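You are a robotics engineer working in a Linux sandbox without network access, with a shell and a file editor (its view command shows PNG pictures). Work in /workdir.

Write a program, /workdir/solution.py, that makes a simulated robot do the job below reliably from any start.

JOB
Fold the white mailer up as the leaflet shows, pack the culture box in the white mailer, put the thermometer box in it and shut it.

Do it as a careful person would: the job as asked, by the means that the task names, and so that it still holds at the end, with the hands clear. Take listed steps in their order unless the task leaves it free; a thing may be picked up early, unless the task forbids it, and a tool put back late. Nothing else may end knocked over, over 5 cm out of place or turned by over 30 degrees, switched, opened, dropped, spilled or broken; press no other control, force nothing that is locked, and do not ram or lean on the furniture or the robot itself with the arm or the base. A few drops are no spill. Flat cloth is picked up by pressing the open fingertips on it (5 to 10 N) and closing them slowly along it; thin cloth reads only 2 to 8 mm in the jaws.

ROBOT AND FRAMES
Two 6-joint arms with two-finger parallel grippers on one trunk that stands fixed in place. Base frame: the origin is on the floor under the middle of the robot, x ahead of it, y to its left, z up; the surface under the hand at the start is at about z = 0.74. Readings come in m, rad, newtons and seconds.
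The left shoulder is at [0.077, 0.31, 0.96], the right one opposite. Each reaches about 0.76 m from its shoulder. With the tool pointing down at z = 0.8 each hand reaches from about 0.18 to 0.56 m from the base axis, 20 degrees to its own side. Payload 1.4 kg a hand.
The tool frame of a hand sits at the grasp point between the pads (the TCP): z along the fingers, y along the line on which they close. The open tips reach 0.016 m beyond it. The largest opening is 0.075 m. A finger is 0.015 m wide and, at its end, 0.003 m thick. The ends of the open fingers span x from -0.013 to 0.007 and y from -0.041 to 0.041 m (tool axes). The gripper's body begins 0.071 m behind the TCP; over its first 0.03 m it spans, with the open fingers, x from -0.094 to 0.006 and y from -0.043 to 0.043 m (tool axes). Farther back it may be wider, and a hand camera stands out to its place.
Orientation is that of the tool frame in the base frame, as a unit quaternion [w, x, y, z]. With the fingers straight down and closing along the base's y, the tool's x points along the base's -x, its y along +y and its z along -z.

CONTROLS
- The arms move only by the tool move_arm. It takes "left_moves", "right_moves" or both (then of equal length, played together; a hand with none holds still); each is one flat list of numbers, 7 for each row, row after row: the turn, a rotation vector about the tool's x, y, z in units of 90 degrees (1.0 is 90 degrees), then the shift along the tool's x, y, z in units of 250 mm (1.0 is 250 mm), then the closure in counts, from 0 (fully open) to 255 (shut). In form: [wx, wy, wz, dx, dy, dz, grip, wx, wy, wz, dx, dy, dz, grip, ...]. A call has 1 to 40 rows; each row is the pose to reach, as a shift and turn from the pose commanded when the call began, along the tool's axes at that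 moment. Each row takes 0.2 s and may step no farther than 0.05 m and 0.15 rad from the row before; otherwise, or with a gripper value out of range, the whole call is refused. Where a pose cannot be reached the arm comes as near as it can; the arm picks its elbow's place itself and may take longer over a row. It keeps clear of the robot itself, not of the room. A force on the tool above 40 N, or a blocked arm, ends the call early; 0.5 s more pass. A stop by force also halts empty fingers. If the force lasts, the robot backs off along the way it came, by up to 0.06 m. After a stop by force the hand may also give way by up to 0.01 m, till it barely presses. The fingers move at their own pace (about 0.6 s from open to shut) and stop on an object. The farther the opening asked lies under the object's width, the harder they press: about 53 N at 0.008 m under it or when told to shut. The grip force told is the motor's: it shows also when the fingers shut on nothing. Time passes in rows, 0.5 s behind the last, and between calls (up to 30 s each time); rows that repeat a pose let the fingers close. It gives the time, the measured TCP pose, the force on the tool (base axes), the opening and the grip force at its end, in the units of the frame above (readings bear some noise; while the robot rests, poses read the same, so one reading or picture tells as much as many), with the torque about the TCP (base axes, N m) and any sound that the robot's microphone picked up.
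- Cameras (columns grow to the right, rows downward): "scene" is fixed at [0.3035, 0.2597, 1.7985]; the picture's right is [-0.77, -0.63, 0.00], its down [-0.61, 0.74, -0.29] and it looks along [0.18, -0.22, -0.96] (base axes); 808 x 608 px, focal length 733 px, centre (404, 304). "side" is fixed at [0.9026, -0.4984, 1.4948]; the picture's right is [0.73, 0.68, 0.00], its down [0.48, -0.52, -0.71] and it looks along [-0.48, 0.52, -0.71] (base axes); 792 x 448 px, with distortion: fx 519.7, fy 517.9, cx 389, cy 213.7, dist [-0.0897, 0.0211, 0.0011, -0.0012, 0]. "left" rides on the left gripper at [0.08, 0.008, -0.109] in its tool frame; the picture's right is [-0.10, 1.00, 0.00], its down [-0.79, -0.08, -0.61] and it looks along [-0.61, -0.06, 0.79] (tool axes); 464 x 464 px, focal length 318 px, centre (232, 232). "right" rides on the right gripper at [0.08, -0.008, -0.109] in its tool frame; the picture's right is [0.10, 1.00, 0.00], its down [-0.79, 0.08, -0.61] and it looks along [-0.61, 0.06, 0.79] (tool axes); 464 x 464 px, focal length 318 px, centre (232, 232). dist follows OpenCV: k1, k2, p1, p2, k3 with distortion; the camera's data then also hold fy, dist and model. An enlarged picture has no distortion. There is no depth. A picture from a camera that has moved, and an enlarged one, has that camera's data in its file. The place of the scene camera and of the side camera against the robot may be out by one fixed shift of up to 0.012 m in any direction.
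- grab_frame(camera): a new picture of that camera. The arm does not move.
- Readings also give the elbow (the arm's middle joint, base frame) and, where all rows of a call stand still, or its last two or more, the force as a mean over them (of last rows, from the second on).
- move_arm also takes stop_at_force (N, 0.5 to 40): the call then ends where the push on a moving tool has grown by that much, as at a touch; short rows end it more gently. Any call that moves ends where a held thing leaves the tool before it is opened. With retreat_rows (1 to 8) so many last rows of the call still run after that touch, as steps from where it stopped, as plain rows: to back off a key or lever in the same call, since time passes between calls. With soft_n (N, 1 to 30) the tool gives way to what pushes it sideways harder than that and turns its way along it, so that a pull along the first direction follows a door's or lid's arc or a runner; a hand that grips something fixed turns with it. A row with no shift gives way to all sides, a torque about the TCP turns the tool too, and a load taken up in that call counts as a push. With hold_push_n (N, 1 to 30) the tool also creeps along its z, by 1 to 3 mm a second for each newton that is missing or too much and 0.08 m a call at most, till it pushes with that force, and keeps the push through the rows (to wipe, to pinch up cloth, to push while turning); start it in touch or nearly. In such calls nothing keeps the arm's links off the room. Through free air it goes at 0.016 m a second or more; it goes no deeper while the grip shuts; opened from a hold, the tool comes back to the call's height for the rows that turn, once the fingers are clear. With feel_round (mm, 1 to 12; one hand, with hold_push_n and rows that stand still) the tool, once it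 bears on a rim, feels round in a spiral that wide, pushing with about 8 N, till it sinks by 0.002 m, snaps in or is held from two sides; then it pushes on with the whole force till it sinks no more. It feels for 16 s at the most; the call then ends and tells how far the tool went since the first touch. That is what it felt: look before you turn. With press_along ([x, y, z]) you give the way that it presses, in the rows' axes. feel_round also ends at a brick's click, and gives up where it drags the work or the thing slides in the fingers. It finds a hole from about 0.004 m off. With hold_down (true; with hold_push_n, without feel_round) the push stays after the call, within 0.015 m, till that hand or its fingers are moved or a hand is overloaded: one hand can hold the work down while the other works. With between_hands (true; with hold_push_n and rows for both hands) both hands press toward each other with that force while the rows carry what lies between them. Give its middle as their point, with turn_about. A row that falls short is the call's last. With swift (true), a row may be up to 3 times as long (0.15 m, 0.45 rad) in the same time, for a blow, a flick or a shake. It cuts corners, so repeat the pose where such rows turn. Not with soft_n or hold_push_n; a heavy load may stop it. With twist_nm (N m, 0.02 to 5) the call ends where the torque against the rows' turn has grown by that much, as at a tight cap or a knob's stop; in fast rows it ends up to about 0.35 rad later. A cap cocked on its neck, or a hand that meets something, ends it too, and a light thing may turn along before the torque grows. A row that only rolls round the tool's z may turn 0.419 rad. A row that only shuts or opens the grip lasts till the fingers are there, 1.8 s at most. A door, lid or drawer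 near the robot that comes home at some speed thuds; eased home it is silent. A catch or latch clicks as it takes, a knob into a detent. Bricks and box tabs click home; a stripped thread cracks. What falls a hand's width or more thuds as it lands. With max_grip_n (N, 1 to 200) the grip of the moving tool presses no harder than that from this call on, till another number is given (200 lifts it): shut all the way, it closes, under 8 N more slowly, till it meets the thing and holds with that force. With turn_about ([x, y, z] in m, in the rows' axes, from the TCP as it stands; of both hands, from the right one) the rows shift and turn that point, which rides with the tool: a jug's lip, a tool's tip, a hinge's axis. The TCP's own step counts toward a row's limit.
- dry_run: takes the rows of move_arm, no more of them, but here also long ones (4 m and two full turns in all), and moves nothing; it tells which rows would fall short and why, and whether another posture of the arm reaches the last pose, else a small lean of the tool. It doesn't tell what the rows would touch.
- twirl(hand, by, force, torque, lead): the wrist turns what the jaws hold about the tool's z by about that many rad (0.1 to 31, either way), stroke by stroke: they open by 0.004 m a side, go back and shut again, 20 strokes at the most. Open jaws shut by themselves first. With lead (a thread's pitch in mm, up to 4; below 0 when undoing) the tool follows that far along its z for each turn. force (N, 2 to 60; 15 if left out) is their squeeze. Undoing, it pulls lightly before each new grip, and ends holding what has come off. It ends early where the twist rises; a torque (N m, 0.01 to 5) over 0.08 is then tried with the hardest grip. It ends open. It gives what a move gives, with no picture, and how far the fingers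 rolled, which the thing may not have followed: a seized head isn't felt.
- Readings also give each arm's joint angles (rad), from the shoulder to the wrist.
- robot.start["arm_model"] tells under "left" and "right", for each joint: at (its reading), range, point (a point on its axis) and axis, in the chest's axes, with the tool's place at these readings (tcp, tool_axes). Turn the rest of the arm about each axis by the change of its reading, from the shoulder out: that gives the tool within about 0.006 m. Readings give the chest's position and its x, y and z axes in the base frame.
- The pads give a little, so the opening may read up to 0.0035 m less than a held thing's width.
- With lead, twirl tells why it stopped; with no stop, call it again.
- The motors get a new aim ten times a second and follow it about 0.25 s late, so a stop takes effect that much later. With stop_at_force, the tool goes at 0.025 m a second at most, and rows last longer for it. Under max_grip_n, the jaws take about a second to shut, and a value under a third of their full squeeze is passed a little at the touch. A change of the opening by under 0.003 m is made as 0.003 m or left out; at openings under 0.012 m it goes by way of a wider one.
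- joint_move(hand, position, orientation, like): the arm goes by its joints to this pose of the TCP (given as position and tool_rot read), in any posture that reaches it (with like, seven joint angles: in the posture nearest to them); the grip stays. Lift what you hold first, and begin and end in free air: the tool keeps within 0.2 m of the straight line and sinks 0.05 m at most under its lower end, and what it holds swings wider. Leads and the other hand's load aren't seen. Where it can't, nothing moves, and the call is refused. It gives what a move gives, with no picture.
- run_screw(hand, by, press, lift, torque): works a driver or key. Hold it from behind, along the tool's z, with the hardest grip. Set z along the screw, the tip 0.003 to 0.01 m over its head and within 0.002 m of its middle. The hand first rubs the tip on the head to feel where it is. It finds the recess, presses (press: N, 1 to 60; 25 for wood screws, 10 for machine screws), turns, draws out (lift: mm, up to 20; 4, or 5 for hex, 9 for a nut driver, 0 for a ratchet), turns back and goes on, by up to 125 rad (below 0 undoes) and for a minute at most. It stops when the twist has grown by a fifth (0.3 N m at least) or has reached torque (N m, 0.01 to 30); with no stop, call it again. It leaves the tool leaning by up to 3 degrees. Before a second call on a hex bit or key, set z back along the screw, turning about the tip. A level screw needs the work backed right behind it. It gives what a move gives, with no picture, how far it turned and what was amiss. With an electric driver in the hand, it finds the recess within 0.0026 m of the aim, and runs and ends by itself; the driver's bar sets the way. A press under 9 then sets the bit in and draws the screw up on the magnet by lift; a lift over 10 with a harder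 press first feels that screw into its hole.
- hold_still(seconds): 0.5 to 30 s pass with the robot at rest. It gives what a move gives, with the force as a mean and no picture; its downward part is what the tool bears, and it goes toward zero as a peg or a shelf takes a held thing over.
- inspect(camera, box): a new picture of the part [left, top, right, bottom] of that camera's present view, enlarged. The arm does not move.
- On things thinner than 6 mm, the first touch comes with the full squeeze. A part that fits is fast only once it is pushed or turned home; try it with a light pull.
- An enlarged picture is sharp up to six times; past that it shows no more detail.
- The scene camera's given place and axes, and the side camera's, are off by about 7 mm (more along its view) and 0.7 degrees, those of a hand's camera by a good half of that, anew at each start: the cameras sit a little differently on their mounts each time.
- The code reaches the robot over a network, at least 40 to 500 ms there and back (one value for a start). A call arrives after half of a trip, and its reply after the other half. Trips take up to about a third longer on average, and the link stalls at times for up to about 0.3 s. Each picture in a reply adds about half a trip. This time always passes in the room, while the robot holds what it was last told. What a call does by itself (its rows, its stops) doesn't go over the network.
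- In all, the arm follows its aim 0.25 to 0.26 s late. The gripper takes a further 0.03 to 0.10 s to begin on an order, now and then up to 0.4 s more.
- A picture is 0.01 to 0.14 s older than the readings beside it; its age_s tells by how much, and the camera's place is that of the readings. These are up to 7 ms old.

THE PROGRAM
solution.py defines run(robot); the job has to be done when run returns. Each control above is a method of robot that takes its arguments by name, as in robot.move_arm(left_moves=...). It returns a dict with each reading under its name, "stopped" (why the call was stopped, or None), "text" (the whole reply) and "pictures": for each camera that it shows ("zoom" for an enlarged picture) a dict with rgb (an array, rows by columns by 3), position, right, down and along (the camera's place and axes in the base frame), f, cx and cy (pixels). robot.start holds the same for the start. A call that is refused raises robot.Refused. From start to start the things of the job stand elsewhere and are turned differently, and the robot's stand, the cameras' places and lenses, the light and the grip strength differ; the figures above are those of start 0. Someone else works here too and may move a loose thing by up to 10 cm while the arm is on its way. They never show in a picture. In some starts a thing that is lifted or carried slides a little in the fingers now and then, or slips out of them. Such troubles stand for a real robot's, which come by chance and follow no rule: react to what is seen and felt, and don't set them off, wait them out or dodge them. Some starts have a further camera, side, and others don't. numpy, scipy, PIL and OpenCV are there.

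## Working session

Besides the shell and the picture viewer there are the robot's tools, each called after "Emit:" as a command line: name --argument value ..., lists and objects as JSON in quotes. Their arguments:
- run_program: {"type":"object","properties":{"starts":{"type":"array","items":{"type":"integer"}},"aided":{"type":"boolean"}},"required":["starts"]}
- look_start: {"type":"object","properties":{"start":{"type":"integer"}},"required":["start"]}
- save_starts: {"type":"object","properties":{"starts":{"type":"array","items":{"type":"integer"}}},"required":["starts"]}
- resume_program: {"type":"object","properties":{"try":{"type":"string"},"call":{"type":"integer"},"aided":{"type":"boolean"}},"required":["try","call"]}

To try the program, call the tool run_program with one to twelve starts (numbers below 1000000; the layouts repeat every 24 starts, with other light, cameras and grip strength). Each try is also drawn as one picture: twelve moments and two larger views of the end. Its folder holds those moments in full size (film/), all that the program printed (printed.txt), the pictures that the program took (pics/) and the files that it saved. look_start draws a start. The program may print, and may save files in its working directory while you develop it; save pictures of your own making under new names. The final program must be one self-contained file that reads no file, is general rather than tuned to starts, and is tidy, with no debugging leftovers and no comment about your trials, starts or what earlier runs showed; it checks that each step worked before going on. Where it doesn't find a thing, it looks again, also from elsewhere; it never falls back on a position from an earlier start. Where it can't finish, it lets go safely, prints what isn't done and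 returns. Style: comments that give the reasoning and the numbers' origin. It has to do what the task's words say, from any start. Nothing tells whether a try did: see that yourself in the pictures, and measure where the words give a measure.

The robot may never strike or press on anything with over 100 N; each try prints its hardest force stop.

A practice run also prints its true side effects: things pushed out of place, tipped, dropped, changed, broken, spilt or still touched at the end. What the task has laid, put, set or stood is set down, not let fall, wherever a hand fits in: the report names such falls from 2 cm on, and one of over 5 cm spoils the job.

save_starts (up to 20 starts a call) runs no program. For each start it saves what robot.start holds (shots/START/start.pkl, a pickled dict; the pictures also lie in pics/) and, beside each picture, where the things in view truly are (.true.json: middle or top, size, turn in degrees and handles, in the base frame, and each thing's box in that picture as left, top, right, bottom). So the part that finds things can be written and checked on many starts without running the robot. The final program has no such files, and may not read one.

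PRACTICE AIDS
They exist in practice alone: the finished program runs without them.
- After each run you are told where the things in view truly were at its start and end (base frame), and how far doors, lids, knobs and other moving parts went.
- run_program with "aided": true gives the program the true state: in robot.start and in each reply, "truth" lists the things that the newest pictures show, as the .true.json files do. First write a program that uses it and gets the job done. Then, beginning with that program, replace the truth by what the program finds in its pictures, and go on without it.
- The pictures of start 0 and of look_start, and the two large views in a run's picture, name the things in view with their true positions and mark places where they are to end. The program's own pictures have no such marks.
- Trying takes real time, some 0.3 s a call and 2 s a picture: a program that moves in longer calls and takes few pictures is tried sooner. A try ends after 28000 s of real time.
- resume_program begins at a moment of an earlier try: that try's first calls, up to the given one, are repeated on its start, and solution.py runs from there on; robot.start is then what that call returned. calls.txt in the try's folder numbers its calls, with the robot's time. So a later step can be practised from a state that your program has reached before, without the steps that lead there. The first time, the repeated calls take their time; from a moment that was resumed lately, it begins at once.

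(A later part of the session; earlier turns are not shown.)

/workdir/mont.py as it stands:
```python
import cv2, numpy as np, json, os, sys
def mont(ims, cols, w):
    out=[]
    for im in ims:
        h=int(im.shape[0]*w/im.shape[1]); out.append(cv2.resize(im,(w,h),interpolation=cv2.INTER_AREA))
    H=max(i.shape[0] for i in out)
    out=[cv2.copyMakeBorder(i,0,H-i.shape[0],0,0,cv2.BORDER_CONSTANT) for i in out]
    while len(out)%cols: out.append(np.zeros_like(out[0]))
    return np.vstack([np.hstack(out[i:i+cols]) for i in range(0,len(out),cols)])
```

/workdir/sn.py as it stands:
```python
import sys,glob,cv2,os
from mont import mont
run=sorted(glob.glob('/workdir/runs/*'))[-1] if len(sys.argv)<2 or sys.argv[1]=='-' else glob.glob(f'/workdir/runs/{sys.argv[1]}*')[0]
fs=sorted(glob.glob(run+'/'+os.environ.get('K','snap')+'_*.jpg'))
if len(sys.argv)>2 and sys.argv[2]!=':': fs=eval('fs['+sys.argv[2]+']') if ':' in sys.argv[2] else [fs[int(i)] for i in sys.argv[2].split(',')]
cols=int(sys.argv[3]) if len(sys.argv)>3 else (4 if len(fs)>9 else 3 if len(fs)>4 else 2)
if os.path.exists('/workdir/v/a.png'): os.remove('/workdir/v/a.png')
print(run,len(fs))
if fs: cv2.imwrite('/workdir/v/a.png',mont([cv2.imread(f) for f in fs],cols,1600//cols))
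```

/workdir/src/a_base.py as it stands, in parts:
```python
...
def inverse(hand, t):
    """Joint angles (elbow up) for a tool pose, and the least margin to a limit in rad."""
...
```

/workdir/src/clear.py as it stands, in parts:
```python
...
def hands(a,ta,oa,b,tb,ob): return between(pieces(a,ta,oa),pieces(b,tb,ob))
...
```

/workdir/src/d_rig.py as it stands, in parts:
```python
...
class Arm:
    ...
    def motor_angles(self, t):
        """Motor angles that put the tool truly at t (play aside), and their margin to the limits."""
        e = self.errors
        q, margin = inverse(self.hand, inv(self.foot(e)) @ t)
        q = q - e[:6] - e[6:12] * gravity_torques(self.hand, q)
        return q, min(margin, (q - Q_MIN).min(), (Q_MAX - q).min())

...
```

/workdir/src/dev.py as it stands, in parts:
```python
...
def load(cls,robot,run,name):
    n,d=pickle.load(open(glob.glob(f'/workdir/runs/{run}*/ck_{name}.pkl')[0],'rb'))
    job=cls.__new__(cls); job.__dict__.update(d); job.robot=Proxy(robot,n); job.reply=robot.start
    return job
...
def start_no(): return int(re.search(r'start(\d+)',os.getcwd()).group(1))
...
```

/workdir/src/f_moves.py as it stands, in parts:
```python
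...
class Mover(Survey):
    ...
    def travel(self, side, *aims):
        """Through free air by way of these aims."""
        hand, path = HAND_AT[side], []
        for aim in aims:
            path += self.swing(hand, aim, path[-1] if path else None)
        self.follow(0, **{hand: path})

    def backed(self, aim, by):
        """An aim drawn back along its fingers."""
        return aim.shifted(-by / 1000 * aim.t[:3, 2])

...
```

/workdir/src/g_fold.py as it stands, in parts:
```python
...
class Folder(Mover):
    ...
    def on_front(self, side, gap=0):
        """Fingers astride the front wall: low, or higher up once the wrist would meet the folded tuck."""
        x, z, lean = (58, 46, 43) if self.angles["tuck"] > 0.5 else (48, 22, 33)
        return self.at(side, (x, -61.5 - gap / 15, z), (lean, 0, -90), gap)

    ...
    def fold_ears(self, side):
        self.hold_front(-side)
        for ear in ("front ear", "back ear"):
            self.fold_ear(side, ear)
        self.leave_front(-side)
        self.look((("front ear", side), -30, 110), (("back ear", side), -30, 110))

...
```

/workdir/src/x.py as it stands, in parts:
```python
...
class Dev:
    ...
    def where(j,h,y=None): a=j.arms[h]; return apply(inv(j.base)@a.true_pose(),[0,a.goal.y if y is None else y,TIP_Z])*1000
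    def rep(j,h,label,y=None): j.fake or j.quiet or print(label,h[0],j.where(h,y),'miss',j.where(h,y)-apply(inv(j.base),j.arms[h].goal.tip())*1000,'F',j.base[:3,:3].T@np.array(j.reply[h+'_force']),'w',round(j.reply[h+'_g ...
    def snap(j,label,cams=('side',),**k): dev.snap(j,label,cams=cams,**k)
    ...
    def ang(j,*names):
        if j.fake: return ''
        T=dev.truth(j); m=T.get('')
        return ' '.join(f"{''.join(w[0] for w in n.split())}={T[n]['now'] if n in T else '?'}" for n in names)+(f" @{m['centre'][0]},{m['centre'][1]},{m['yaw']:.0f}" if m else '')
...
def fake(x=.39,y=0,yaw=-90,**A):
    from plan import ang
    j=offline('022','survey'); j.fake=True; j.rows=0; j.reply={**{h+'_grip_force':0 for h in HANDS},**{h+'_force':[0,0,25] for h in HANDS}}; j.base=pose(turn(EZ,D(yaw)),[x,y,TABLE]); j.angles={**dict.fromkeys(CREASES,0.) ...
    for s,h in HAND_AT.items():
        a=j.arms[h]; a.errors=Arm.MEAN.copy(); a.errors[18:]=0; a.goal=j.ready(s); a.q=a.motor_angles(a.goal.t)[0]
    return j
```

```bash
cd /workdir
head -14 runs/058_start36/printed.txt; head -14 runs/058_start60/printed.txt; grep -n "" runs/048_start12/printed.txt | head -20; K=look python sn.py 058_start36 2:6 2
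```

```text
left 10 views 0.72 [ 4.5 24.7 16.2 23.2 19.2 14. ] [ 1.6  0.7  3.   1.1 -0.8  0.8]
right 10 views 0.62 [ 6.9 25.3 17.4 19.  14.8  9. ] [-0.   0.   4.  -0.1 -0.5 -1.9]
checkpoint survey call 47 t 102.1
raise_front30 | 0.99 moved -0,1,0.1 front=14
front over | ([0.398, 0.005, 0.741], -89.0, 0) fw=161 lfe=-78 rfe=-78
raise_front49 | 0.96 moved 1,2,0.8 front=87 feR=-39 feL=-40
checkpoint front call 87 t 181.6
raise_back52 | 0.96 moved -0,-0,0.0 front=87 feR=-40 feL=-40
call 97 STOPPED stopped in row 14 (right hand): the held thing left the tool; the commanded pose is now the measured one
   other hand lag {'left': array([-6., -2.,  6.])} -> {'left': array([-6., -2.,  6.])} force {'left': [1.6, 0.1, -0.2]} -> {'left': [0.7, 0.1, 0.3]}
raise_back56 | 0.97 moved -0,-1,-0.1 front=87 feR=-40 wR=18 feL=-40
back over | ([0.4, 0.004, 0.741], -88.0, 0) bw=150 fw=88 lbe=-30 l=2 rbe=-30 rfe=-39 rlw=20
raise_back80 | 0.95 moved 2,3,0.7 front=87 back=83 feR=-39 beR=-14 wR=19 feL=-40 beL=-14
checkpoint back call 145 t 292.0
left 10 views 0.68 [ 5.  26.2 19.2 24.2 19.6 13.7] [ 1.4 -0.8  5.  -0.1 -0.2  1.1]
right 10 views 0.6 [ 6.  26.  17.5 19.  16.4 10.7] [ 2.1 -1.3  6.3 -0.1 -0.8 -1. ]
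checkpoint survey call 47 t 108.1
raise_front30 | 1.00 moved 0,3,0.3 front=17
front over | ([0.399, 0.005, 0.741], -89.0, 0) fw=161 lfe=-78 rfe=-78
raise_front49 | 0.97 moved 1,1,0.2 front=89 feR=-40 feL=-40
checkpoint front call 87 t 191.4
raise_back52 | 0.97 moved -0,-0,0.0 front=89 feR=-40 feL=-40
call 97 STOPPED stopped in row 14 (right hand): the held thing left the tool; the commanded pose is now the measured one
   other hand lag {'left': array([-7., -2.,  6.])} -> {'left': array([-7., -2.,  6.])} force {'left': [2.3, 0.1, 0.2]} -> {'left': [-0.1, -0.5, -0.3]}
raise_back56 | 0.97 moved -0,-1,-0.3 front=88 feR=-40 wR=17 feL=-40
back over | ([0.4, 0.006, 0.741], -89.0, 0) bw=151 fw=89 lbe=-33 l=1 rbe=-33 rfe=-40 rlw=19
raise_back80 | 0.95 moved -1,2,1.0 front=88 back=84 feR=-40 beR=-15 wR=19 feL=-40 beL=-15
checkpoint back call 145 t 308.5
1:holding l [-51.4 -63.1  17.8] miss [-3.4 -1.6 -4.2] F [-0.3 -3.6 21.8] w 2.0 51.4
2:fw=90.3 bw=82.9 @0.399,0.005,-88 r [ 60.7 -41.9  22.9] miss [ 0.8 -2.1 -1.1] F [ 0.9 -2.4  0. ] w 0.0 38.9
3:fw=90.4 bw=72.5 @0.399,0.005,-88 r [59.7 44.1 27.2] miss [-0.2  1.9  1. ] F [0.8 0.6 1. ] w 0.0 35.6
4:fold_ears102 | 0.96 moved 0,1,0.2 front=89 back=72 feR=80 beR=84 wR=18 feL=-40 beL=-15
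5:holding r [ 52.5 -61.5  18.2] miss [ 4.5 -0.  -3.8] F [ 2.6 -2.9 23.8] w 2.0 52.6
6:fw=90.9 bw=72.5 @0.4,0.005,-89 l [-60.7 -41.6  22.9] miss [-0.9 -1.8 -1.1] F [-1.5 -0.9  1.6] w 0.0 40.0
7:fw=90.9 bw=70.0 @0.4,0.005,-89 l [-59.3  48.3  30. ] miss [0.6 0.7 0.4] F [ 0.1 -1.   2.1] w 0.0 36.2
8:fold_ears102 | 0.94 moved -1,1,-0.2 front=90 back=70 feR=80 beR=84 wR=18 feL=90 beL=85
9:checkpoint ears call 246 t 446.5
10:holding r [ 51.6 -60.8  19.2] miss [ 3.6  0.7 -2.8] F [ 1.4 -1.6 22.7] w 2.0 52.0
11:run8 | 0.93 moved -1,1,-0.2 front=90 back=85 feR=80 beR=84 wR=18 feL=90 beL=85
12:checkpoint walls call 264 t 479.1
13:rolled rwt=0.1 riw=37.2 @0.401,0.004,-89 r [173.2  -7.7   3.2] miss [ 6.2 -2.7  0.2] F [ 0.3 -1.7 26.4] w 57.7 6.1
14:fold_side126 | 0.92 moved 3,0,0.1 front=90 back=84 iR=14 feR=85 beR=84 wR=18 feL=90 beL=85
15:holding l [-51.7 -62.7  17.6] miss [-3.7 -1.2 -4.4] F [-1.  -1.6 22.9] w 2.0 51.9
16:rwt=69.6 riw=110.4 @0.403,0.004,-89 r [100.4 -11.   30.5] miss [0.4 7.  5.5] F [-1.7  1.  -1.4] w 8.6 51.4
17:call 304 TEXT ['heard: click, click']
18:rwt=81.2 riw=99.1 @0.403,0.004,-89 r [101.1 -14.   16.6] miss [ 1.1  4.  -5.4] F [ 0.7  1.4 13. ] w 9.4 11.3
19:fold_side169 | 0.87 moved -0,2,0.2 front=90 back=88 oR=89 tR=66(81!) iR=96 feR=81(90!) beR=85(90!) wR=18 feL=90 beL=85
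20:checkpoint side1 call 314 t 563.5
/workdir/runs/058_start36 4
```

View /workdir/v/a.png

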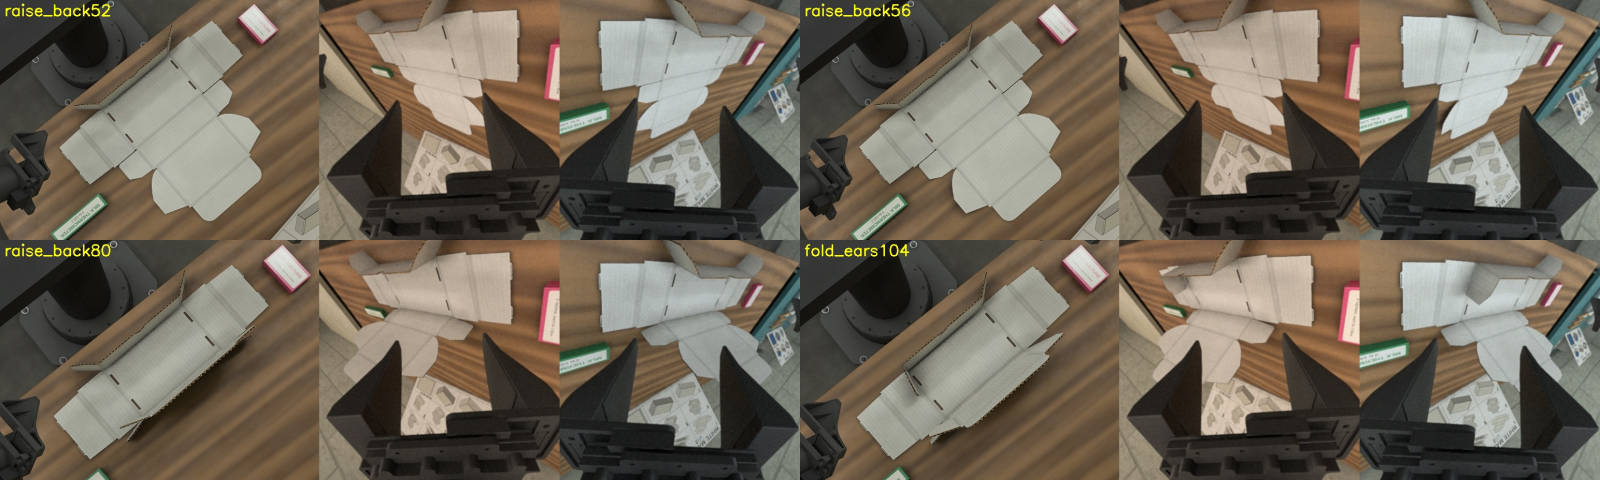

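```bash
cd /workdir; cat > /tmp/p15.py <<'E'
import sys; sys.path.insert(0,'/workdir/src')
from plan import *
for x in (.345,.40):
    j=fake(x,f=88,b=84,fe=-40,be=-15,wR=19); j.fold_ears(1); j.fold_ears(-1); print(j.rows)
E
python /tmp/p15.py
python - <<'E'
s=open('/workdir/src/dev.py').read()
s=s.replace("glob.glob(f'/workdir/runs/{run}*/ck_{name}.pkl')[0],'rb'))\n    job=","glob.glob(f'/workdir/runs/{run}*start{start_no()}/ck_{name}.pkl')[0],'rb'))\n    job=")
open('/workdir/src/dev.py','w').write(s)
E
cat > solution.py <<'E'
import sys; sys.path.insert(0,'/workdir/src')
from x import *
def run(robot):
    j=load(robot,'058','back'); j.verbose=True; j.quiet=False; j.cams=('scene',)
    j.watch=('right front ear','right back ear','back wall','lid','tuck flap')
    go=j.follow
    def f(*a,**k):
        go(*a,**k); print(j.robot.n,list(k),j.ang(*j.watch),j.where('right'))
    j.follow=f; j.verbose=False
    j.fold_ears(1)
E
```

```text
-- fold_ears104 l:front=-2(f-1 hold_front17 ); r:front ear+=-2(f+1 fold_ear92 beR110); r:wing+=2(rail fold_ear92 beR123)
-- fold_ears104 l:front ear-=-2(f-1 fold_ear92 beL110)
766
-- fold_ears104 l:front=-2(f-1 hold_front17 ); r:front ear+=-2(f+1 fold_ear92 beR110); r:wing+=2(rail fold_ear92 beR123)
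-- fold_ears104 l:front ear-=-2(f-1 fold_ear95 beL110)
760
```

Emit:
resume_program --try "058_start60" --call 145 --aided true

```text
start 60: the program ran to its end; ended at 401 s after 53 calls; force stops 0; side effects: none; picture: runs/059_start60/film.png
truly, at the start (base frame, m): white mailer middle [0.395, 0.006, 0.741], turned -90.0 degrees; culture box middle [0.415, 0.313, 0.749], turned 2.0 degrees; white mailer inside top [0.399, 0.006, 0.743], turned -90.0 degrees; thermometer box middle [0.505, -0.293, 0.749], turned -89.0 degrees; white mailer left front ear middle [0.303, 0.133, 0.741], turned to -0.0 degrees (shut 90.0, open 0.0); white mailer left outer wall middle [0.395, 0.141, 0.741], turned to 0.0 degrees (shut 90.0, open 0.0); white mailer left wall top middle [0.395, 0.175, 0.741], turned to 0.0 degrees (shut 90.0, open 0.0); white mailer left inner wall middle [0.395, 0.21, 0.741], turned to 0.0 degrees (shut 90.0, open 0.0); white mailer front wall middle [0.303, 0.005, 0.741], turned to 0.0 degrees (shut 90.0, open 0.0); white mailer left back ear middle [0.487, 0.133, 0.741], turned to 0.0 degrees (shut 90.0, open 0.0); white mailer back wall middle [0.488, 0.006, 0.741], turned to -0.0 degrees (shut 90.0, open 0.0); white mailer right front ear middle [0.304, -0.122, 0.741], turned to -0.0 degrees (shut 90.0, open 0.0); white mailer right outer wall middle [0.396, -0.129, 0.741], turned to 0.0 degrees (shut 90.0, open 0.0); white mailer left lid wing middle [0.58, 0.122, 0.741], turned to 0.0 degrees (shut 90.0, open 0.0); white mailer lid middle [0.58, 0.006, 0.741], turned to -0.0 degrees (shut 90.0, open 0.0); white mailer right wall top middle [0.396, -0.164, 0.741], turned to 0.0 degrees (shut 90.0, open 0.0)
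truly, at the end (base frame, m): white mailer middle [0.408, 0.007, 0.741], turned -89.0 degrees; culture box middle [0.415, 0.313, 0.749], turned 2.0 degrees; white mailer inside top [0.412, 0.007, 0.743], turned -89.0 degrees; thermometer box middle [0.505, -0.293, 0.749], turned -89.0 degrees; white mailer left inner wall middle [0.404, 0.211, 0.742], turned to 0.2 degrees (shut 90.0, open 0.0); white mailer right inner wall middle [0.413, -0.197, 0.742], turned to -0.0 degrees (shut 90.0, open 0.0); white mailer left front ear middle [0.326, 0.126, 0.772], turned to -39.8 degrees (shut 90.0, open 0.0); white mailer left wall top middle [0.404, 0.177, 0.742], turned to -0.2 degrees (shut 90.0, open 0.0); white mailer left lid wing middle [0.494, 0.125, 0.863], turned to 0.0 degrees (shut 90.0, open 0.0); white mailer right lid wing middle [0.492, -0.105, 0.864], turned to 18.6 degrees (shut 90.0, open 0.0); white mailer right wall top middle [0.412, -0.163, 0.742], turned to 0.0 degrees (shut 90.0, open 0.0); white mailer right front ear middle [0.376, -0.1, 0.772], turned to 76.3 degrees (shut 90.0, open 0.0); white mailer left outer wall middle [0.405, 0.142, 0.742], turned to 0.0 degrees (shut 90.0, open 0.0); white mailer right outer wall middle [0.411, -0.128, 0.742], turned to 0.2 degrees (shut 90.0, open 0.0); white mailer left back ear middle [0.48, 0.135, 0.769], turned to -15.3 degrees (shut 90.0, open 0.0); white mailer right back ear middle [0.486, -0.117, 0.769], turned to -14.9 degrees (shut 90.0, open 0.0)
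truly, parts that move: white mailer left front ear turns from 90 (shut) to 0 (open) degrees: -0 at the start, -78.2 to -0 on the way, -39.8 at the end; white mailer left outer wall turns from 90 (shut) to 0 (open) degrees: 0 at the start, -0.1 to 2 on the way, 0 at the end; white mailer left wall top turns from 90 (shut) to 0 (open) degrees: 0 at the start, -0.2 to 0.9 on the way, -0.2 at the end; white mailer left inner wall turns from 90 (shut) to 0 (open) degrees: 0 at the start, 0 to 0.8 on the way, 0.2 at the end; white mailer front wall turns from 90 (shut) to 0 (open) degrees: 0 at the start, 0 to 161.2 on the way, 89.5 at the end; white mailer left back ear turns from 90 (shut) to 0 (open) degrees: 0 at the start, -33 to 0 on the way, -15.3 at the end; white mailer back wall turns from 90 (shut) to 0 (open) degrees: -0 at the start, -0 to 150.6 on the way, 77.6 at the end; white mailer right front ear turns from 90 (shut) to 0 (open) degrees: -0 at the start, -78.2 to 168.4 on the way, 76.3 at the end
.6 -1.1  1.5] w 0.0 40.6
170 ['right'] rfe=95.4 rbe=-14.5 bw=82.7 l=? tf=? @0.408,0.007,-89 [130.3 -33.9  20.8]
171 ['right'] rfe=95.4 rbe=-14.5 bw=82.7 l=? tf=? @0.408,0.007,-89 [164.3 -31.5  60.2]
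172 ['right'] rfe=95.4 rbe=? bw=82.7 l=0.2 tf=? @0.408,0.007,-89 [242.2 -43.1 167.3]
173 ['right'] rfe=95.4 rbe=-14.5 bw=82.7 l=? tf=? @0.408,0.007,-89 [175.2  90.5  59.7]
174 ['right'] rfe=95.4 rbe=-26.5 bw=78.8 l=? tf=? @0.408,0.007,-89 [147.7  88.2  18.3]
175 ['right'] rfe=95.4 rbe=-22.0 bw=77.6 l=? tf=? @0.408,0.007,-89 [148.8  81.6  12.4]
176 ['right'] rfe=95.4 rbe=-15.0 bw=77.6 l=? tf=? @0.408,0.007,-89 [147.5  71.2  19.7]
177 ['right'] rfe=95.4 rbe=-15.0 bw=77.6 l=? tf=? @0.408,0.007,-89 [147.   58.5  22.2]
178 ['right'] rfe=95.4 rbe=-15.0 bw=77.6 l=? tf=? @0.408,0.007,-89 [145.3  49.5  25. ]
179 ['right'] rfe=95.4 rbe=-15.0 bw=77.6 l=? tf=? @0.408,0.007,-89 [142.5  41.6  25.2]
180 ['right'] rfe=95.4 rbe=-15.0 bw=77.6 l=? tf=? @0.408,0.007,-89 [134.7  33.   26.8]
181 ['right'] rfe=95.4 rbe=-14.9 bw=77.6 l=? tf=? @0.408,0.007,-89 [127.9  27.5  27.2]
182 ['right'] rfe=95.4 rbe=-14.9 bw=77.6 l=? tf=? @0.408,0.007,-89 [119.4  24.6  28.5]
183 ['right'] rfe=95.4 rbe=-14.9 bw=77.6 l=? tf=? @0.408,0.007,-89 [108.1  20.8  31.4]
184 ['right'] rfe=95.4 rbe=-14.9 bw=77.6 l=? tf=? @0.408,0.007,-89 [98.6 22.8 32. ]
185 ['right'] rfe=95.5 rbe=-14.9 bw=77.6 l=0.2 tf=? @0.408,0.007,-89 [84.2 28.9 36. ]
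186 ['right'] rfe=95.4 rbe=-14.9 bw=77.6 l=0.2 tf=? @0.408,0.007,-89 [77.3 28.9 29.4]
187 ['right'] rfe=95.1 rbe=-14.9 bw=77.6 l=0.2 tf=? @0.408,0.007,-89 [73.4 32.1 24.2]
188 ['right'] rfe=95.1 rbe=-14.9 bw=77.6 l=0.2 tf=? @0.408,0.007,-89 [64.3 43.1 26.5]
189 ['right'] rfe=95.1 rbe=-14.9 bw=77.6 l=0.2 tf=? @0.408,0.007,-89 [61.9 41.2 24.2]
rfe=95.1 rbe=-14.9 bw=77.6 l=0.2 tf=? @0.408,0.007,-89 r [61.9 41.2 24.2] miss [ 2.  -1.  -1.9] F [0.4 1.  1.7] w 0.0 40.4
190 ['right'] rfe=76.3 rbe=-14.9 bw=77.6 l=? tf=? @0.408,0.007,-89 [129.2  34.9  25.5]
191 ['right'] rfe=76.3 rbe=-14.9 bw=77.6 l=? tf=? @0.408,0.007,-89 [174.9  24.5  50.1]
192 ['right'] rfe=76.3 rbe=? bw=77.6 l=0.2 tf=? @0.408,0.007,-89 [241.  -39.5 174. ]
193 ['left'] rfe=76.3 rbe=? bw=77.6 l=0.2 tf=? @0.408,0.007,-89 [242.4 -44.9 172.1]
194 ['left'] rfe=? rbe=? bw=77.6 l=0.2 tf=? @0.408,0.007,-89 [242.4 -44.9 172.1]
195 ['left'] rfe=76.3 rbe=-14.9 bw=? l=? tf=? @0.408,0.007,-89 [242.4 -44.9 172.1]
fold_ears104 | 0.80 moved -1,8,-0.1 front=89 back=77 lid=17 tuck=-6 feR=76 beR=-15 wR=21 feL=-40 beL=-14 wL=-9(0!)
```

```bash
cd /workdir; head -28 runs/059_start60/printed.txt
```

```text
146 ['left'] rfe=-39.9 rbe=? bw=84.5 l=0.2 tf=? @0.4,0.006,-89 [241.1 -51.2 169.8]
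147 ['left'] rfe=-39.9 rbe=? bw=84.5 l=0.2 tf=? @0.4,0.006,-89 [241.1 -51.2 169.8]
148 ['left'] rfe=-39.9 rbe=? bw=82.7 l=0.2 tf=? @0.408,0.007,-89 [241.1 -51.2 169.8]
149 ['left'] rfe=-39.9 rbe=? bw=82.7 l=0.2 tf=? @0.408,0.007,-89 [241.1 -51.2 169.8]
holding l [-56.2 -55.9   7.4] miss [ -8.2   5.6 -14.6] F [-0.5 -1.9 22.5] w 2.0 51.7
150 ['right'] rfe=-39.9 rbe=? bw=82.7 l=? tf=? @0.408,0.007,-89 [ 139.2 -121.    84.2]
151 ['right'] rfe=-39.9 rbe=? bw=82.7 l=? tf=? @0.408,0.007,-89 [ 133.3 -113.8   22.4]
152 ['right'] rfe=-39.9 rbe=? bw=82.7 l=? tf=? @0.408,0.007,-89 [ 134.6 -106.6   26.4]
153 ['right'] rfe=-39.9 rbe=? bw=82.7 l=? tf=? @0.408,0.007,-89 [145.2 -97.   21.4]
154 ['right'] rfe=-31.1 rbe=-14.5 bw=82.7 l=? tf=? @0.408,0.007,-89 [152.7 -86.5  18.3]
155 ['right'] rfe=-17.2 rbe=-14.5 bw=82.7 l=? tf=? @0.408,0.007,-89 [144.4 -73.   23.6]
156 ['right'] rfe=-16.3 rbe=-14.5 bw=82.7 l=? tf=? @0.408,0.007,-89 [144.4 -71.5  23.9]
157 ['right'] rfe=8.1 rbe=-14.5 bw=82.7 l=? tf=? @0.408,0.007,-89 [144.  -51.5  25.9]
158 ['right'] rfe=17.2 rbe=-14.5 bw=82.7 l=? tf=? @0.408,0.007,-89 [140.8 -44.5  25.1]
159 ['right'] rfe=28.8 rbe=-14.5 bw=82.7 l=? tf=? @0.408,0.007,-89 [136.9 -38.8  23.5]
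160 ['right'] rfe=43.4 rbe=-14.5 bw=82.7 l=? tf=? @0.408,0.007,-89 [129.8 -32.5  22.9]
161 ['right'] rfe=59.4 rbe=-14.5 bw=82.7 l=? tf=? @0.408,0.007,-89 [123.5 -24.4  22.1]
162 ['right'] rfe=78.6 rbe=-14.5 bw=82.7 l=? tf=? @0.408,0.007,-89 [112.2 -19.1  23.5]
163 ['right'] rfe=96.2 rbe=-14.5 bw=82.7 l=? tf=? @0.408,0.007,-89 [101.1 -17.7  24.4]
164 ['right'] rfe=112.8 rbe=-14.5 bw=82.7 l=? tf=? @0.408,0.007,-89 [ 90.9 -18.9  23.7]
165 ['right'] rfe=131.6 rbe=-14.5 bw=82.7 l=? tf=? @0.408,0.007,-89 [ 79.3 -23.3  24.3]
166 ['right'] rfe=149.6 rbe=-14.5 bw=82.7 l=? tf=? @0.408,0.007,-89 [ 71.2 -30.2  23.7]
167 ['right'] rfe=167.1 rbe=-14.5 bw=82.7 l=? tf=? @0.408,0.007,-89 [ 61.7 -38.7  23.6]
168 ['right'] rfe=168.4 rbe=-14.5 bw=82.7 l=? tf=? @0.408,0.007,-89 [ 61.1 -38.4  23.9]
169 ['right'] rfe=168.4 rbe=-14.5 bw=82.7 l=? tf=? @0.408,0.007,-89 [ 61.2 -38.6  23.8]
rfe=168.4 rbe=-14.5 bw=82.7 l=? tf=? @0.408,0.007,-89 r [ 61.2 -38.6  23.8] miss [ 1.3  1.1 -0.2] F [ 1.6 -1.1  1.5] w 0.0 40.6
170 ['right'] rfe=95.4 rbe=-14.5 bw=82.7 l=? tf=? @0.408,0.007,-89 [130.3 -33.9  20.8]
171 ['right'] rfe=95.4 rbe=-14.5 bw=82.7 l=? tf=? @0.408,0.007,-89 [164.3 -31.5  60.2]
```

```bash
cd /workdir; cat > solution.py <<'E'
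import sys; sys.path.insert(0,'/workdir/src')
from x import *
def run(robot):
    j=load(robot,'058','back'); j.quiet=False; j.cams=('scene',)
    j.watch=('front wall','back wall')
    go=j.follow
    def f(*a,**k):
        go(*a,**k)
        for h in k:
            if h in HANDS:
                a=j.arms[h]; j.rep(h,j.ang(*j.watch)); print('      dq',1000*(a.q-a.motor_angles(a.goal.t)[0]),'head',a.heading,'lag',1000*(inverse(h,a.command)[0]-a.q))
    j.follow=f
    print(j.arms['left'].friction*1000)
    j.travel(-1,j.backed(j.on_front(-1,36),75)); j.go('left',j.on_front(-1,36),step=.016); j.snap('down',['left','scene'],r=.15)
    j.go('left',j.on_front(-1,36),rest=2)
    j.go('left',j.on_front(-1),rest=2)
E
```

```text
(no output)
```

Emit:
resume_program --try "058_start60" --call 145 --aided true

```text
start 60: the program ran to its end; ended at 319 s after 6 calls; force stops 0; side effects: kit box front is still touched; picture: runs/060_start60/film.png
truly, at the start (base frame, m): white mailer middle [0.395, 0.006, 0.741], turned -90.0 degrees; culture box middle [0.415, 0.313, 0.749], turned 2.0 degrees; white mailer inside top [0.399, 0.006, 0.743], turned -90.0 degrees; thermometer box middle [0.505, -0.293, 0.749], turned -89.0 degrees; white mailer left front ear middle [0.303, 0.133, 0.741], turned to -0.0 degrees (shut 90.0, open 0.0); white mailer left outer wall middle [0.395, 0.141, 0.741], turned to 0.0 degrees (shut 90.0, open 0.0); white mailer left wall top middle [0.395, 0.175, 0.741], turned to 0.0 degrees (shut 90.0, open 0.0); white mailer left inner wall middle [0.395, 0.21, 0.741], turned to 0.0 degrees (shut 90.0, open 0.0); white mailer front wall middle [0.303, 0.005, 0.741], turned to 0.0 degrees (shut 90.0, open 0.0);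 white mailer left back ear middle [0.487, 0.133, 0.741], turned to 0.0 degrees (shut 90.0, open 0.0); white mailer back wall middle [0.488, 0.006, 0.741], turned to -0.0 degrees (shut 90.0, open 0.0); white mailer right front ear middle [0.304, -0.122, 0.741], turned to -0.0 degrees (shut 90.0, open 0.0); white mailer right outer wall middle [0.396, -0.129, 0.741], turned to 0.0 degrees (shut 90.0, open 0.0); white mailer left lid wing middle [0.58, 0.122, 0.741], turned to 0.0 degrees (shut 90.0, open 0.0); white mailer lid middle [0.58, 0.006, 0.741], turned to -0.0 degrees (shut 90.0, open 0.0); white mailer right wall top middle [0.396, -0.164, 0.741], turned to 0.0 degrees (shut 90.0, open 0.0)
truly, at the end (base frame, m): white mailer middle [0.407, 0.006, 0.742], turned -89.0 degrees; culture box middle [0.415, 0.313, 0.749], turned 2.0 degrees; white mailer inside top [0.411, 0.006, 0.743], turned -89.0 degrees; thermometer box middle [0.505, -0.293, 0.749], turned -89.0 degrees; white mailer front wall middle [0.345, 0.005, 0.773], turned to 90.1 degrees (shut 90.0, open 0.0); white mailer left front ear middle [0.325, 0.125, 0.772], turned to -39.8 degrees (shut 90.0, open 0.0); white mailer left outer wall middle [0.404, 0.141, 0.742], turned to 0.0 degrees (shut 90.0, open 0.0); white mailer left wall top middle [0.403, 0.176, 0.742], turned to -0.2 degrees (shut 90.0, open 0.0); white mailer back wall middle [0.472, 0.008, 0.773], turned to 83.0 degrees (shut 90.0, open 0.0); white mailer left back ear middle [0.476, 0.134, 0.771], turned to -15.3 degrees (shut 90.0, open 0.0); white mailer left inner wall middle [0.402, 0.21, 0.742], turned to 0.2 degrees (shut 90.0, open 0.0); white mailer left lid wing middle [0.481, 0.123, 0.865], turned to 0.0 degrees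 (shut 90.0, open 0.0); white mailer lid middle [0.483, 0.008, 0.864], turned to 0.2 degrees (shut 90.0, open 0.0); white mailer right front ear middle [0.33, -0.117, 0.772], turned to -39.9 degrees (shut 90.0, open 0.0); white mailer right inner wall middle [0.411, -0.198, 0.742], turned to -0.0 degrees (shut 90.0, open 0.0); white mailer right lid wing middle [0.478, -0.107, 0.865], turned to 18.6 degrees (shut 90.0, open 0.0)
truly, parts that move: white mailer left front ear turns from 90 (shut) to 0 (open) degrees: -0 at the start, -39.9 to -0 on the way, -39.8 at the end; white mailer left outer wall turns from 90 (shut) to 0 (open) degrees: 0 at the start, 0 to 0 on the way, 0 at the end; white mailer left wall top turns from 90 (shut) to 0 (open) degrees: 0 at the start, -0.2 to 0 on the way, -0.2 at the end; white mailer left inner wall turns from 90 (shut) to 0 (open) degrees: 0 at the start, 0 to 0.2 on the way, 0.2 at the end; white mailer front wall turns from 90 (shut) to 0 (open) degrees: 0 at the start, 0 to 90.1 on the way, 90.1 at the end; white mailer left back ear turns from 90 (shut) to 0 (open) degrees: 0 at the start, -15.3 to 0 on the way, -15.3 at the end; white mailer back wall turns from 90 (shut) to 0 (open) degrees: -0 at the start, -0 to 84.5 on the way, 83 at the end; white mailer right front ear turns from 90 (shut) to 0 (open) degrees: -0 at the start, -39.9 to -0 on the way, -39.9 at the end
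[ 5.  26.2 19.2 24.2 19.6 13.7]
fw=88.6 bw=84.5 @0.4,0.006,-89 l [-91.7 -56.7  77.4] miss [-2.9  7.2 -7.5] F [ 0.9  2.6 -0.3] w 36.0 0.1
      dq [ -6.   36.6 -20.3  -5.7  19.  -13.8] head [ 1. -1.  1. -1.  1. -1.] lag [ 11.8 -63.8  34.6 -20.    2.9  -2.5]
fw=88.6 bw=84.5 @0.4,0.006,-89 l [-53.5 -55.8  10.9] miss [ -5.5   8.1 -11.1] F [-1.1 -2.2  1.1] w 36.0 0.0
      dq [-14.5  53.7 -36.8  15.6  15.4 -26.7] head [ 1.  1. -1. -1.  1.  1.] lag [ 20.3 -24.9  12.5 -41.3   6.4  40.8]
down | ([0.4, 0.006, 0.741], -89.0, 0) bw=84 fw=89 lbe=-15 lfe=-40 rfe=-40 rlw=19
fw=88.6 bw=84.5 @0.4,0.006,-89 l [-52.5 -54.5  11.3] miss [ -4.5   9.4 -10.7] F [-2.  -1.6  1.1] w 36.0 0.0
      dq [-14.5  53.7 -36.8   8.6  15.4 -24.7] head [ 1.  1. -1. -1.  1.  1.] lag [ 20.3 -24.9  12.5 -34.3   6.4  38.8]
fw=90.1 bw=83.0 @0.407,0.006,-89 l [-53.  -53.5  11.4] miss [ -5.    8.  -10.6] F [-0.4 -2.6  0. ] w 2.0 51.6
      dq [-17.1  48.1 -27.2   4.5  16.9 -25.1] head [-1.  1. -1.  1.  1. -1.] lag [  8.5 -19.3   3.   21.5   4.9   8.9]
```

```bash
cd /workdir
python - <<'E'
import cv2,json,numpy as np
ims=[]
for n in range(24):
    im=cv2.imread(f'shots/{n}/pics/000_scene.png'); im=cv2.resize(im,(320,240),interpolation=cv2.INTER_AREA); cv2.putText(im,str(n),(5,25),0,.8,(0,255,255),2); ims.append(im)
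    T={}
    import glob
    for f in glob.glob(f'shots/{n}/pics/*.true.json'):
        for t in json.load(open(f))['things']: T[t['name']]=t
    out=f'{n:2d} '
    for k,s in (('white mailer',0),('culture box',1),('thermometer box',-1)):
        t=T.get(k)
        if not t: out+=' ? '; continue
        x,y,_=t['centre']; out+=f"| {x:.2f} {y:+.2f} {t['yaw']:+5.0f} "
        if s:
            rel=(t['yaw']-np.degrees(np.arctan2(y-.3*s,x-.06))+90)%180-90
            out+=f"r={np.hypot(x-.06,y-.3*s):.2f} rel={rel:+4.0f} "
    print(out,[k for k in T if 'mailer' not in k and 'box' not in k])
cv2.imwrite('v/a.png',np.vstack([np.hstack(ims[i:i+6]) for i in range(0,24,6)]))
E
```

```text
 0 | 0.52 -0.04   +46 | 0.58 +0.30  -119 r=0.52 rel= +61 | 0.33 -0.32   -74 r=0.27 rel= -70  []
 1 | 0.45 -0.03   -31 | 0.36 +0.29   +33 r=0.30 rel= +35 | 0.34 -0.29   +53 r=0.28 rel= +52  []
 2 | 0.42 -0.03   -84 | 0.64 +0.25   +75 r=0.59 rel= +80 | 0.60 -0.37  +160 r=0.55 rel= -13  []
 3 | 0.42 -0.10  -102 | 0.40 +0.22   +12 r=0.35 rel= +25 | 0.34 -0.47   -83 r=0.33 rel= -51  []
 4 | 0.39 -0.15  -117 | 0.28 +0.21   +45 r=0.24 rel= +68 | 0.41 -0.46   +26 r=0.39 rel= +51  []
 5 | 0.42 +0.10  -130 | 0.32 +0.36  -179 r=0.27 rel= -11 | 0.40 -0.44   +17 r=0.37 rel= +39  []
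 6 | 0.45 +0.10   -47 | 0.43 +0.43   -54 r=0.39 rel= -74 | 0.38 -0.25  +118 r=0.33 rel= -71  []
 7 | 0.46 +0.11    +6 | 0.29 +0.47    -3 r=0.29 rel= -39 | 0.39 -0.30  -170 r=0.33 rel=  +9  []
 8 | 0.48 +0.03  +145 | 0.40 +0.34   -60 r=0.34 rel= -67 | 0.53 -0.30   -96 r=0.47 rel= +85  []
 9 | 0.46 -0.09   -22 | 0.39 +0.25   +65 r=0.33 rel= +74 | 0.48 -0.44  +103 r=0.45 rel= -59  []
10 | 0.40 -0.15   -95 | 0.39 +0.21    +6 r=0.34 rel= +21 | 0.40 -0.55   -72 r=0.42 rel= -36  []
11 | 0.46 -0.04   -16 | 0.30 +0.39   -20 r=0.26 rel= -39 | 0.49 -0.42  +136 r=0.45 rel= -28  []
12 | 0.40 +0.01   -90 | 0.41 +0.31    +2 r=0.36 rel=  -0 | 0.51 -0.29   -89 r=0.45 rel= -90  []
13 | 0.39 -0.09   -45 | 0.33 +0.20   +10 r=0.28 rel= +30 | 0.33 -0.38  -179 r=0.28 rel= +18  []
14 | 0.41 -0.10  -139 | 0.29 +0.15  -157 r=0.27 rel= +55 | 0.48 -0.57  +152 r=0.50 rel=  +5  []
15 | 0.43 +0.00   -62 | 0.47 +0.32   +52 r=0.41 rel= +49 | 0.46 -0.34  +126 r=0.40 rel= -49  []
16 | 0.36 -0.14  -107 | 0.34 +0.16  -121 r=0.31 rel= +85 | 0.46 -0.44   -12 r=0.42 rel=  +7  []
17 | 0.55 -0.12  +118 | 0.50 +0.25  +128 r=0.44 rel= -45 | 0.49 -0.43   -77 r=0.45 rel= -59  []
18 | 0.41 -0.14  -142 | 0.40 +0.20   -17 r=0.35 rel=  -1 | 0.36 -0.55   +55 r=0.39 rel= -85  []
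19 | 0.45 -0.12   -65 | 0.32 +0.18   +35 r=0.29 rel= +60 | 0.46 -0.49    -5 r=0.45 rel= +20  []
20 | 0.48 +0.06    +1 | 0.31 +0.39   +41 r=0.27 rel= +21 | 0.35 -0.41  +160 r=0.31 rel=  +1  []
21 | 0.40 +0.06   -66 | 0.31 +0.36   +92 r=0.25 rel= +78 | 0.29 -0.21   -53 r=0.25 rel= -75  []
22 | 0.39 -0.00  -117 | 0.40 +0.35  +159 r=0.34 rel= -29 | 0.44 -0.37   -31 r=0.39 rel= -20  []
23 | 0.37 -0.03  -113 | 0.49 +0.30   -91 r=0.43 rel= +89 | 0.48 -0.30  +144 r=0.42 rel= -36  []
```

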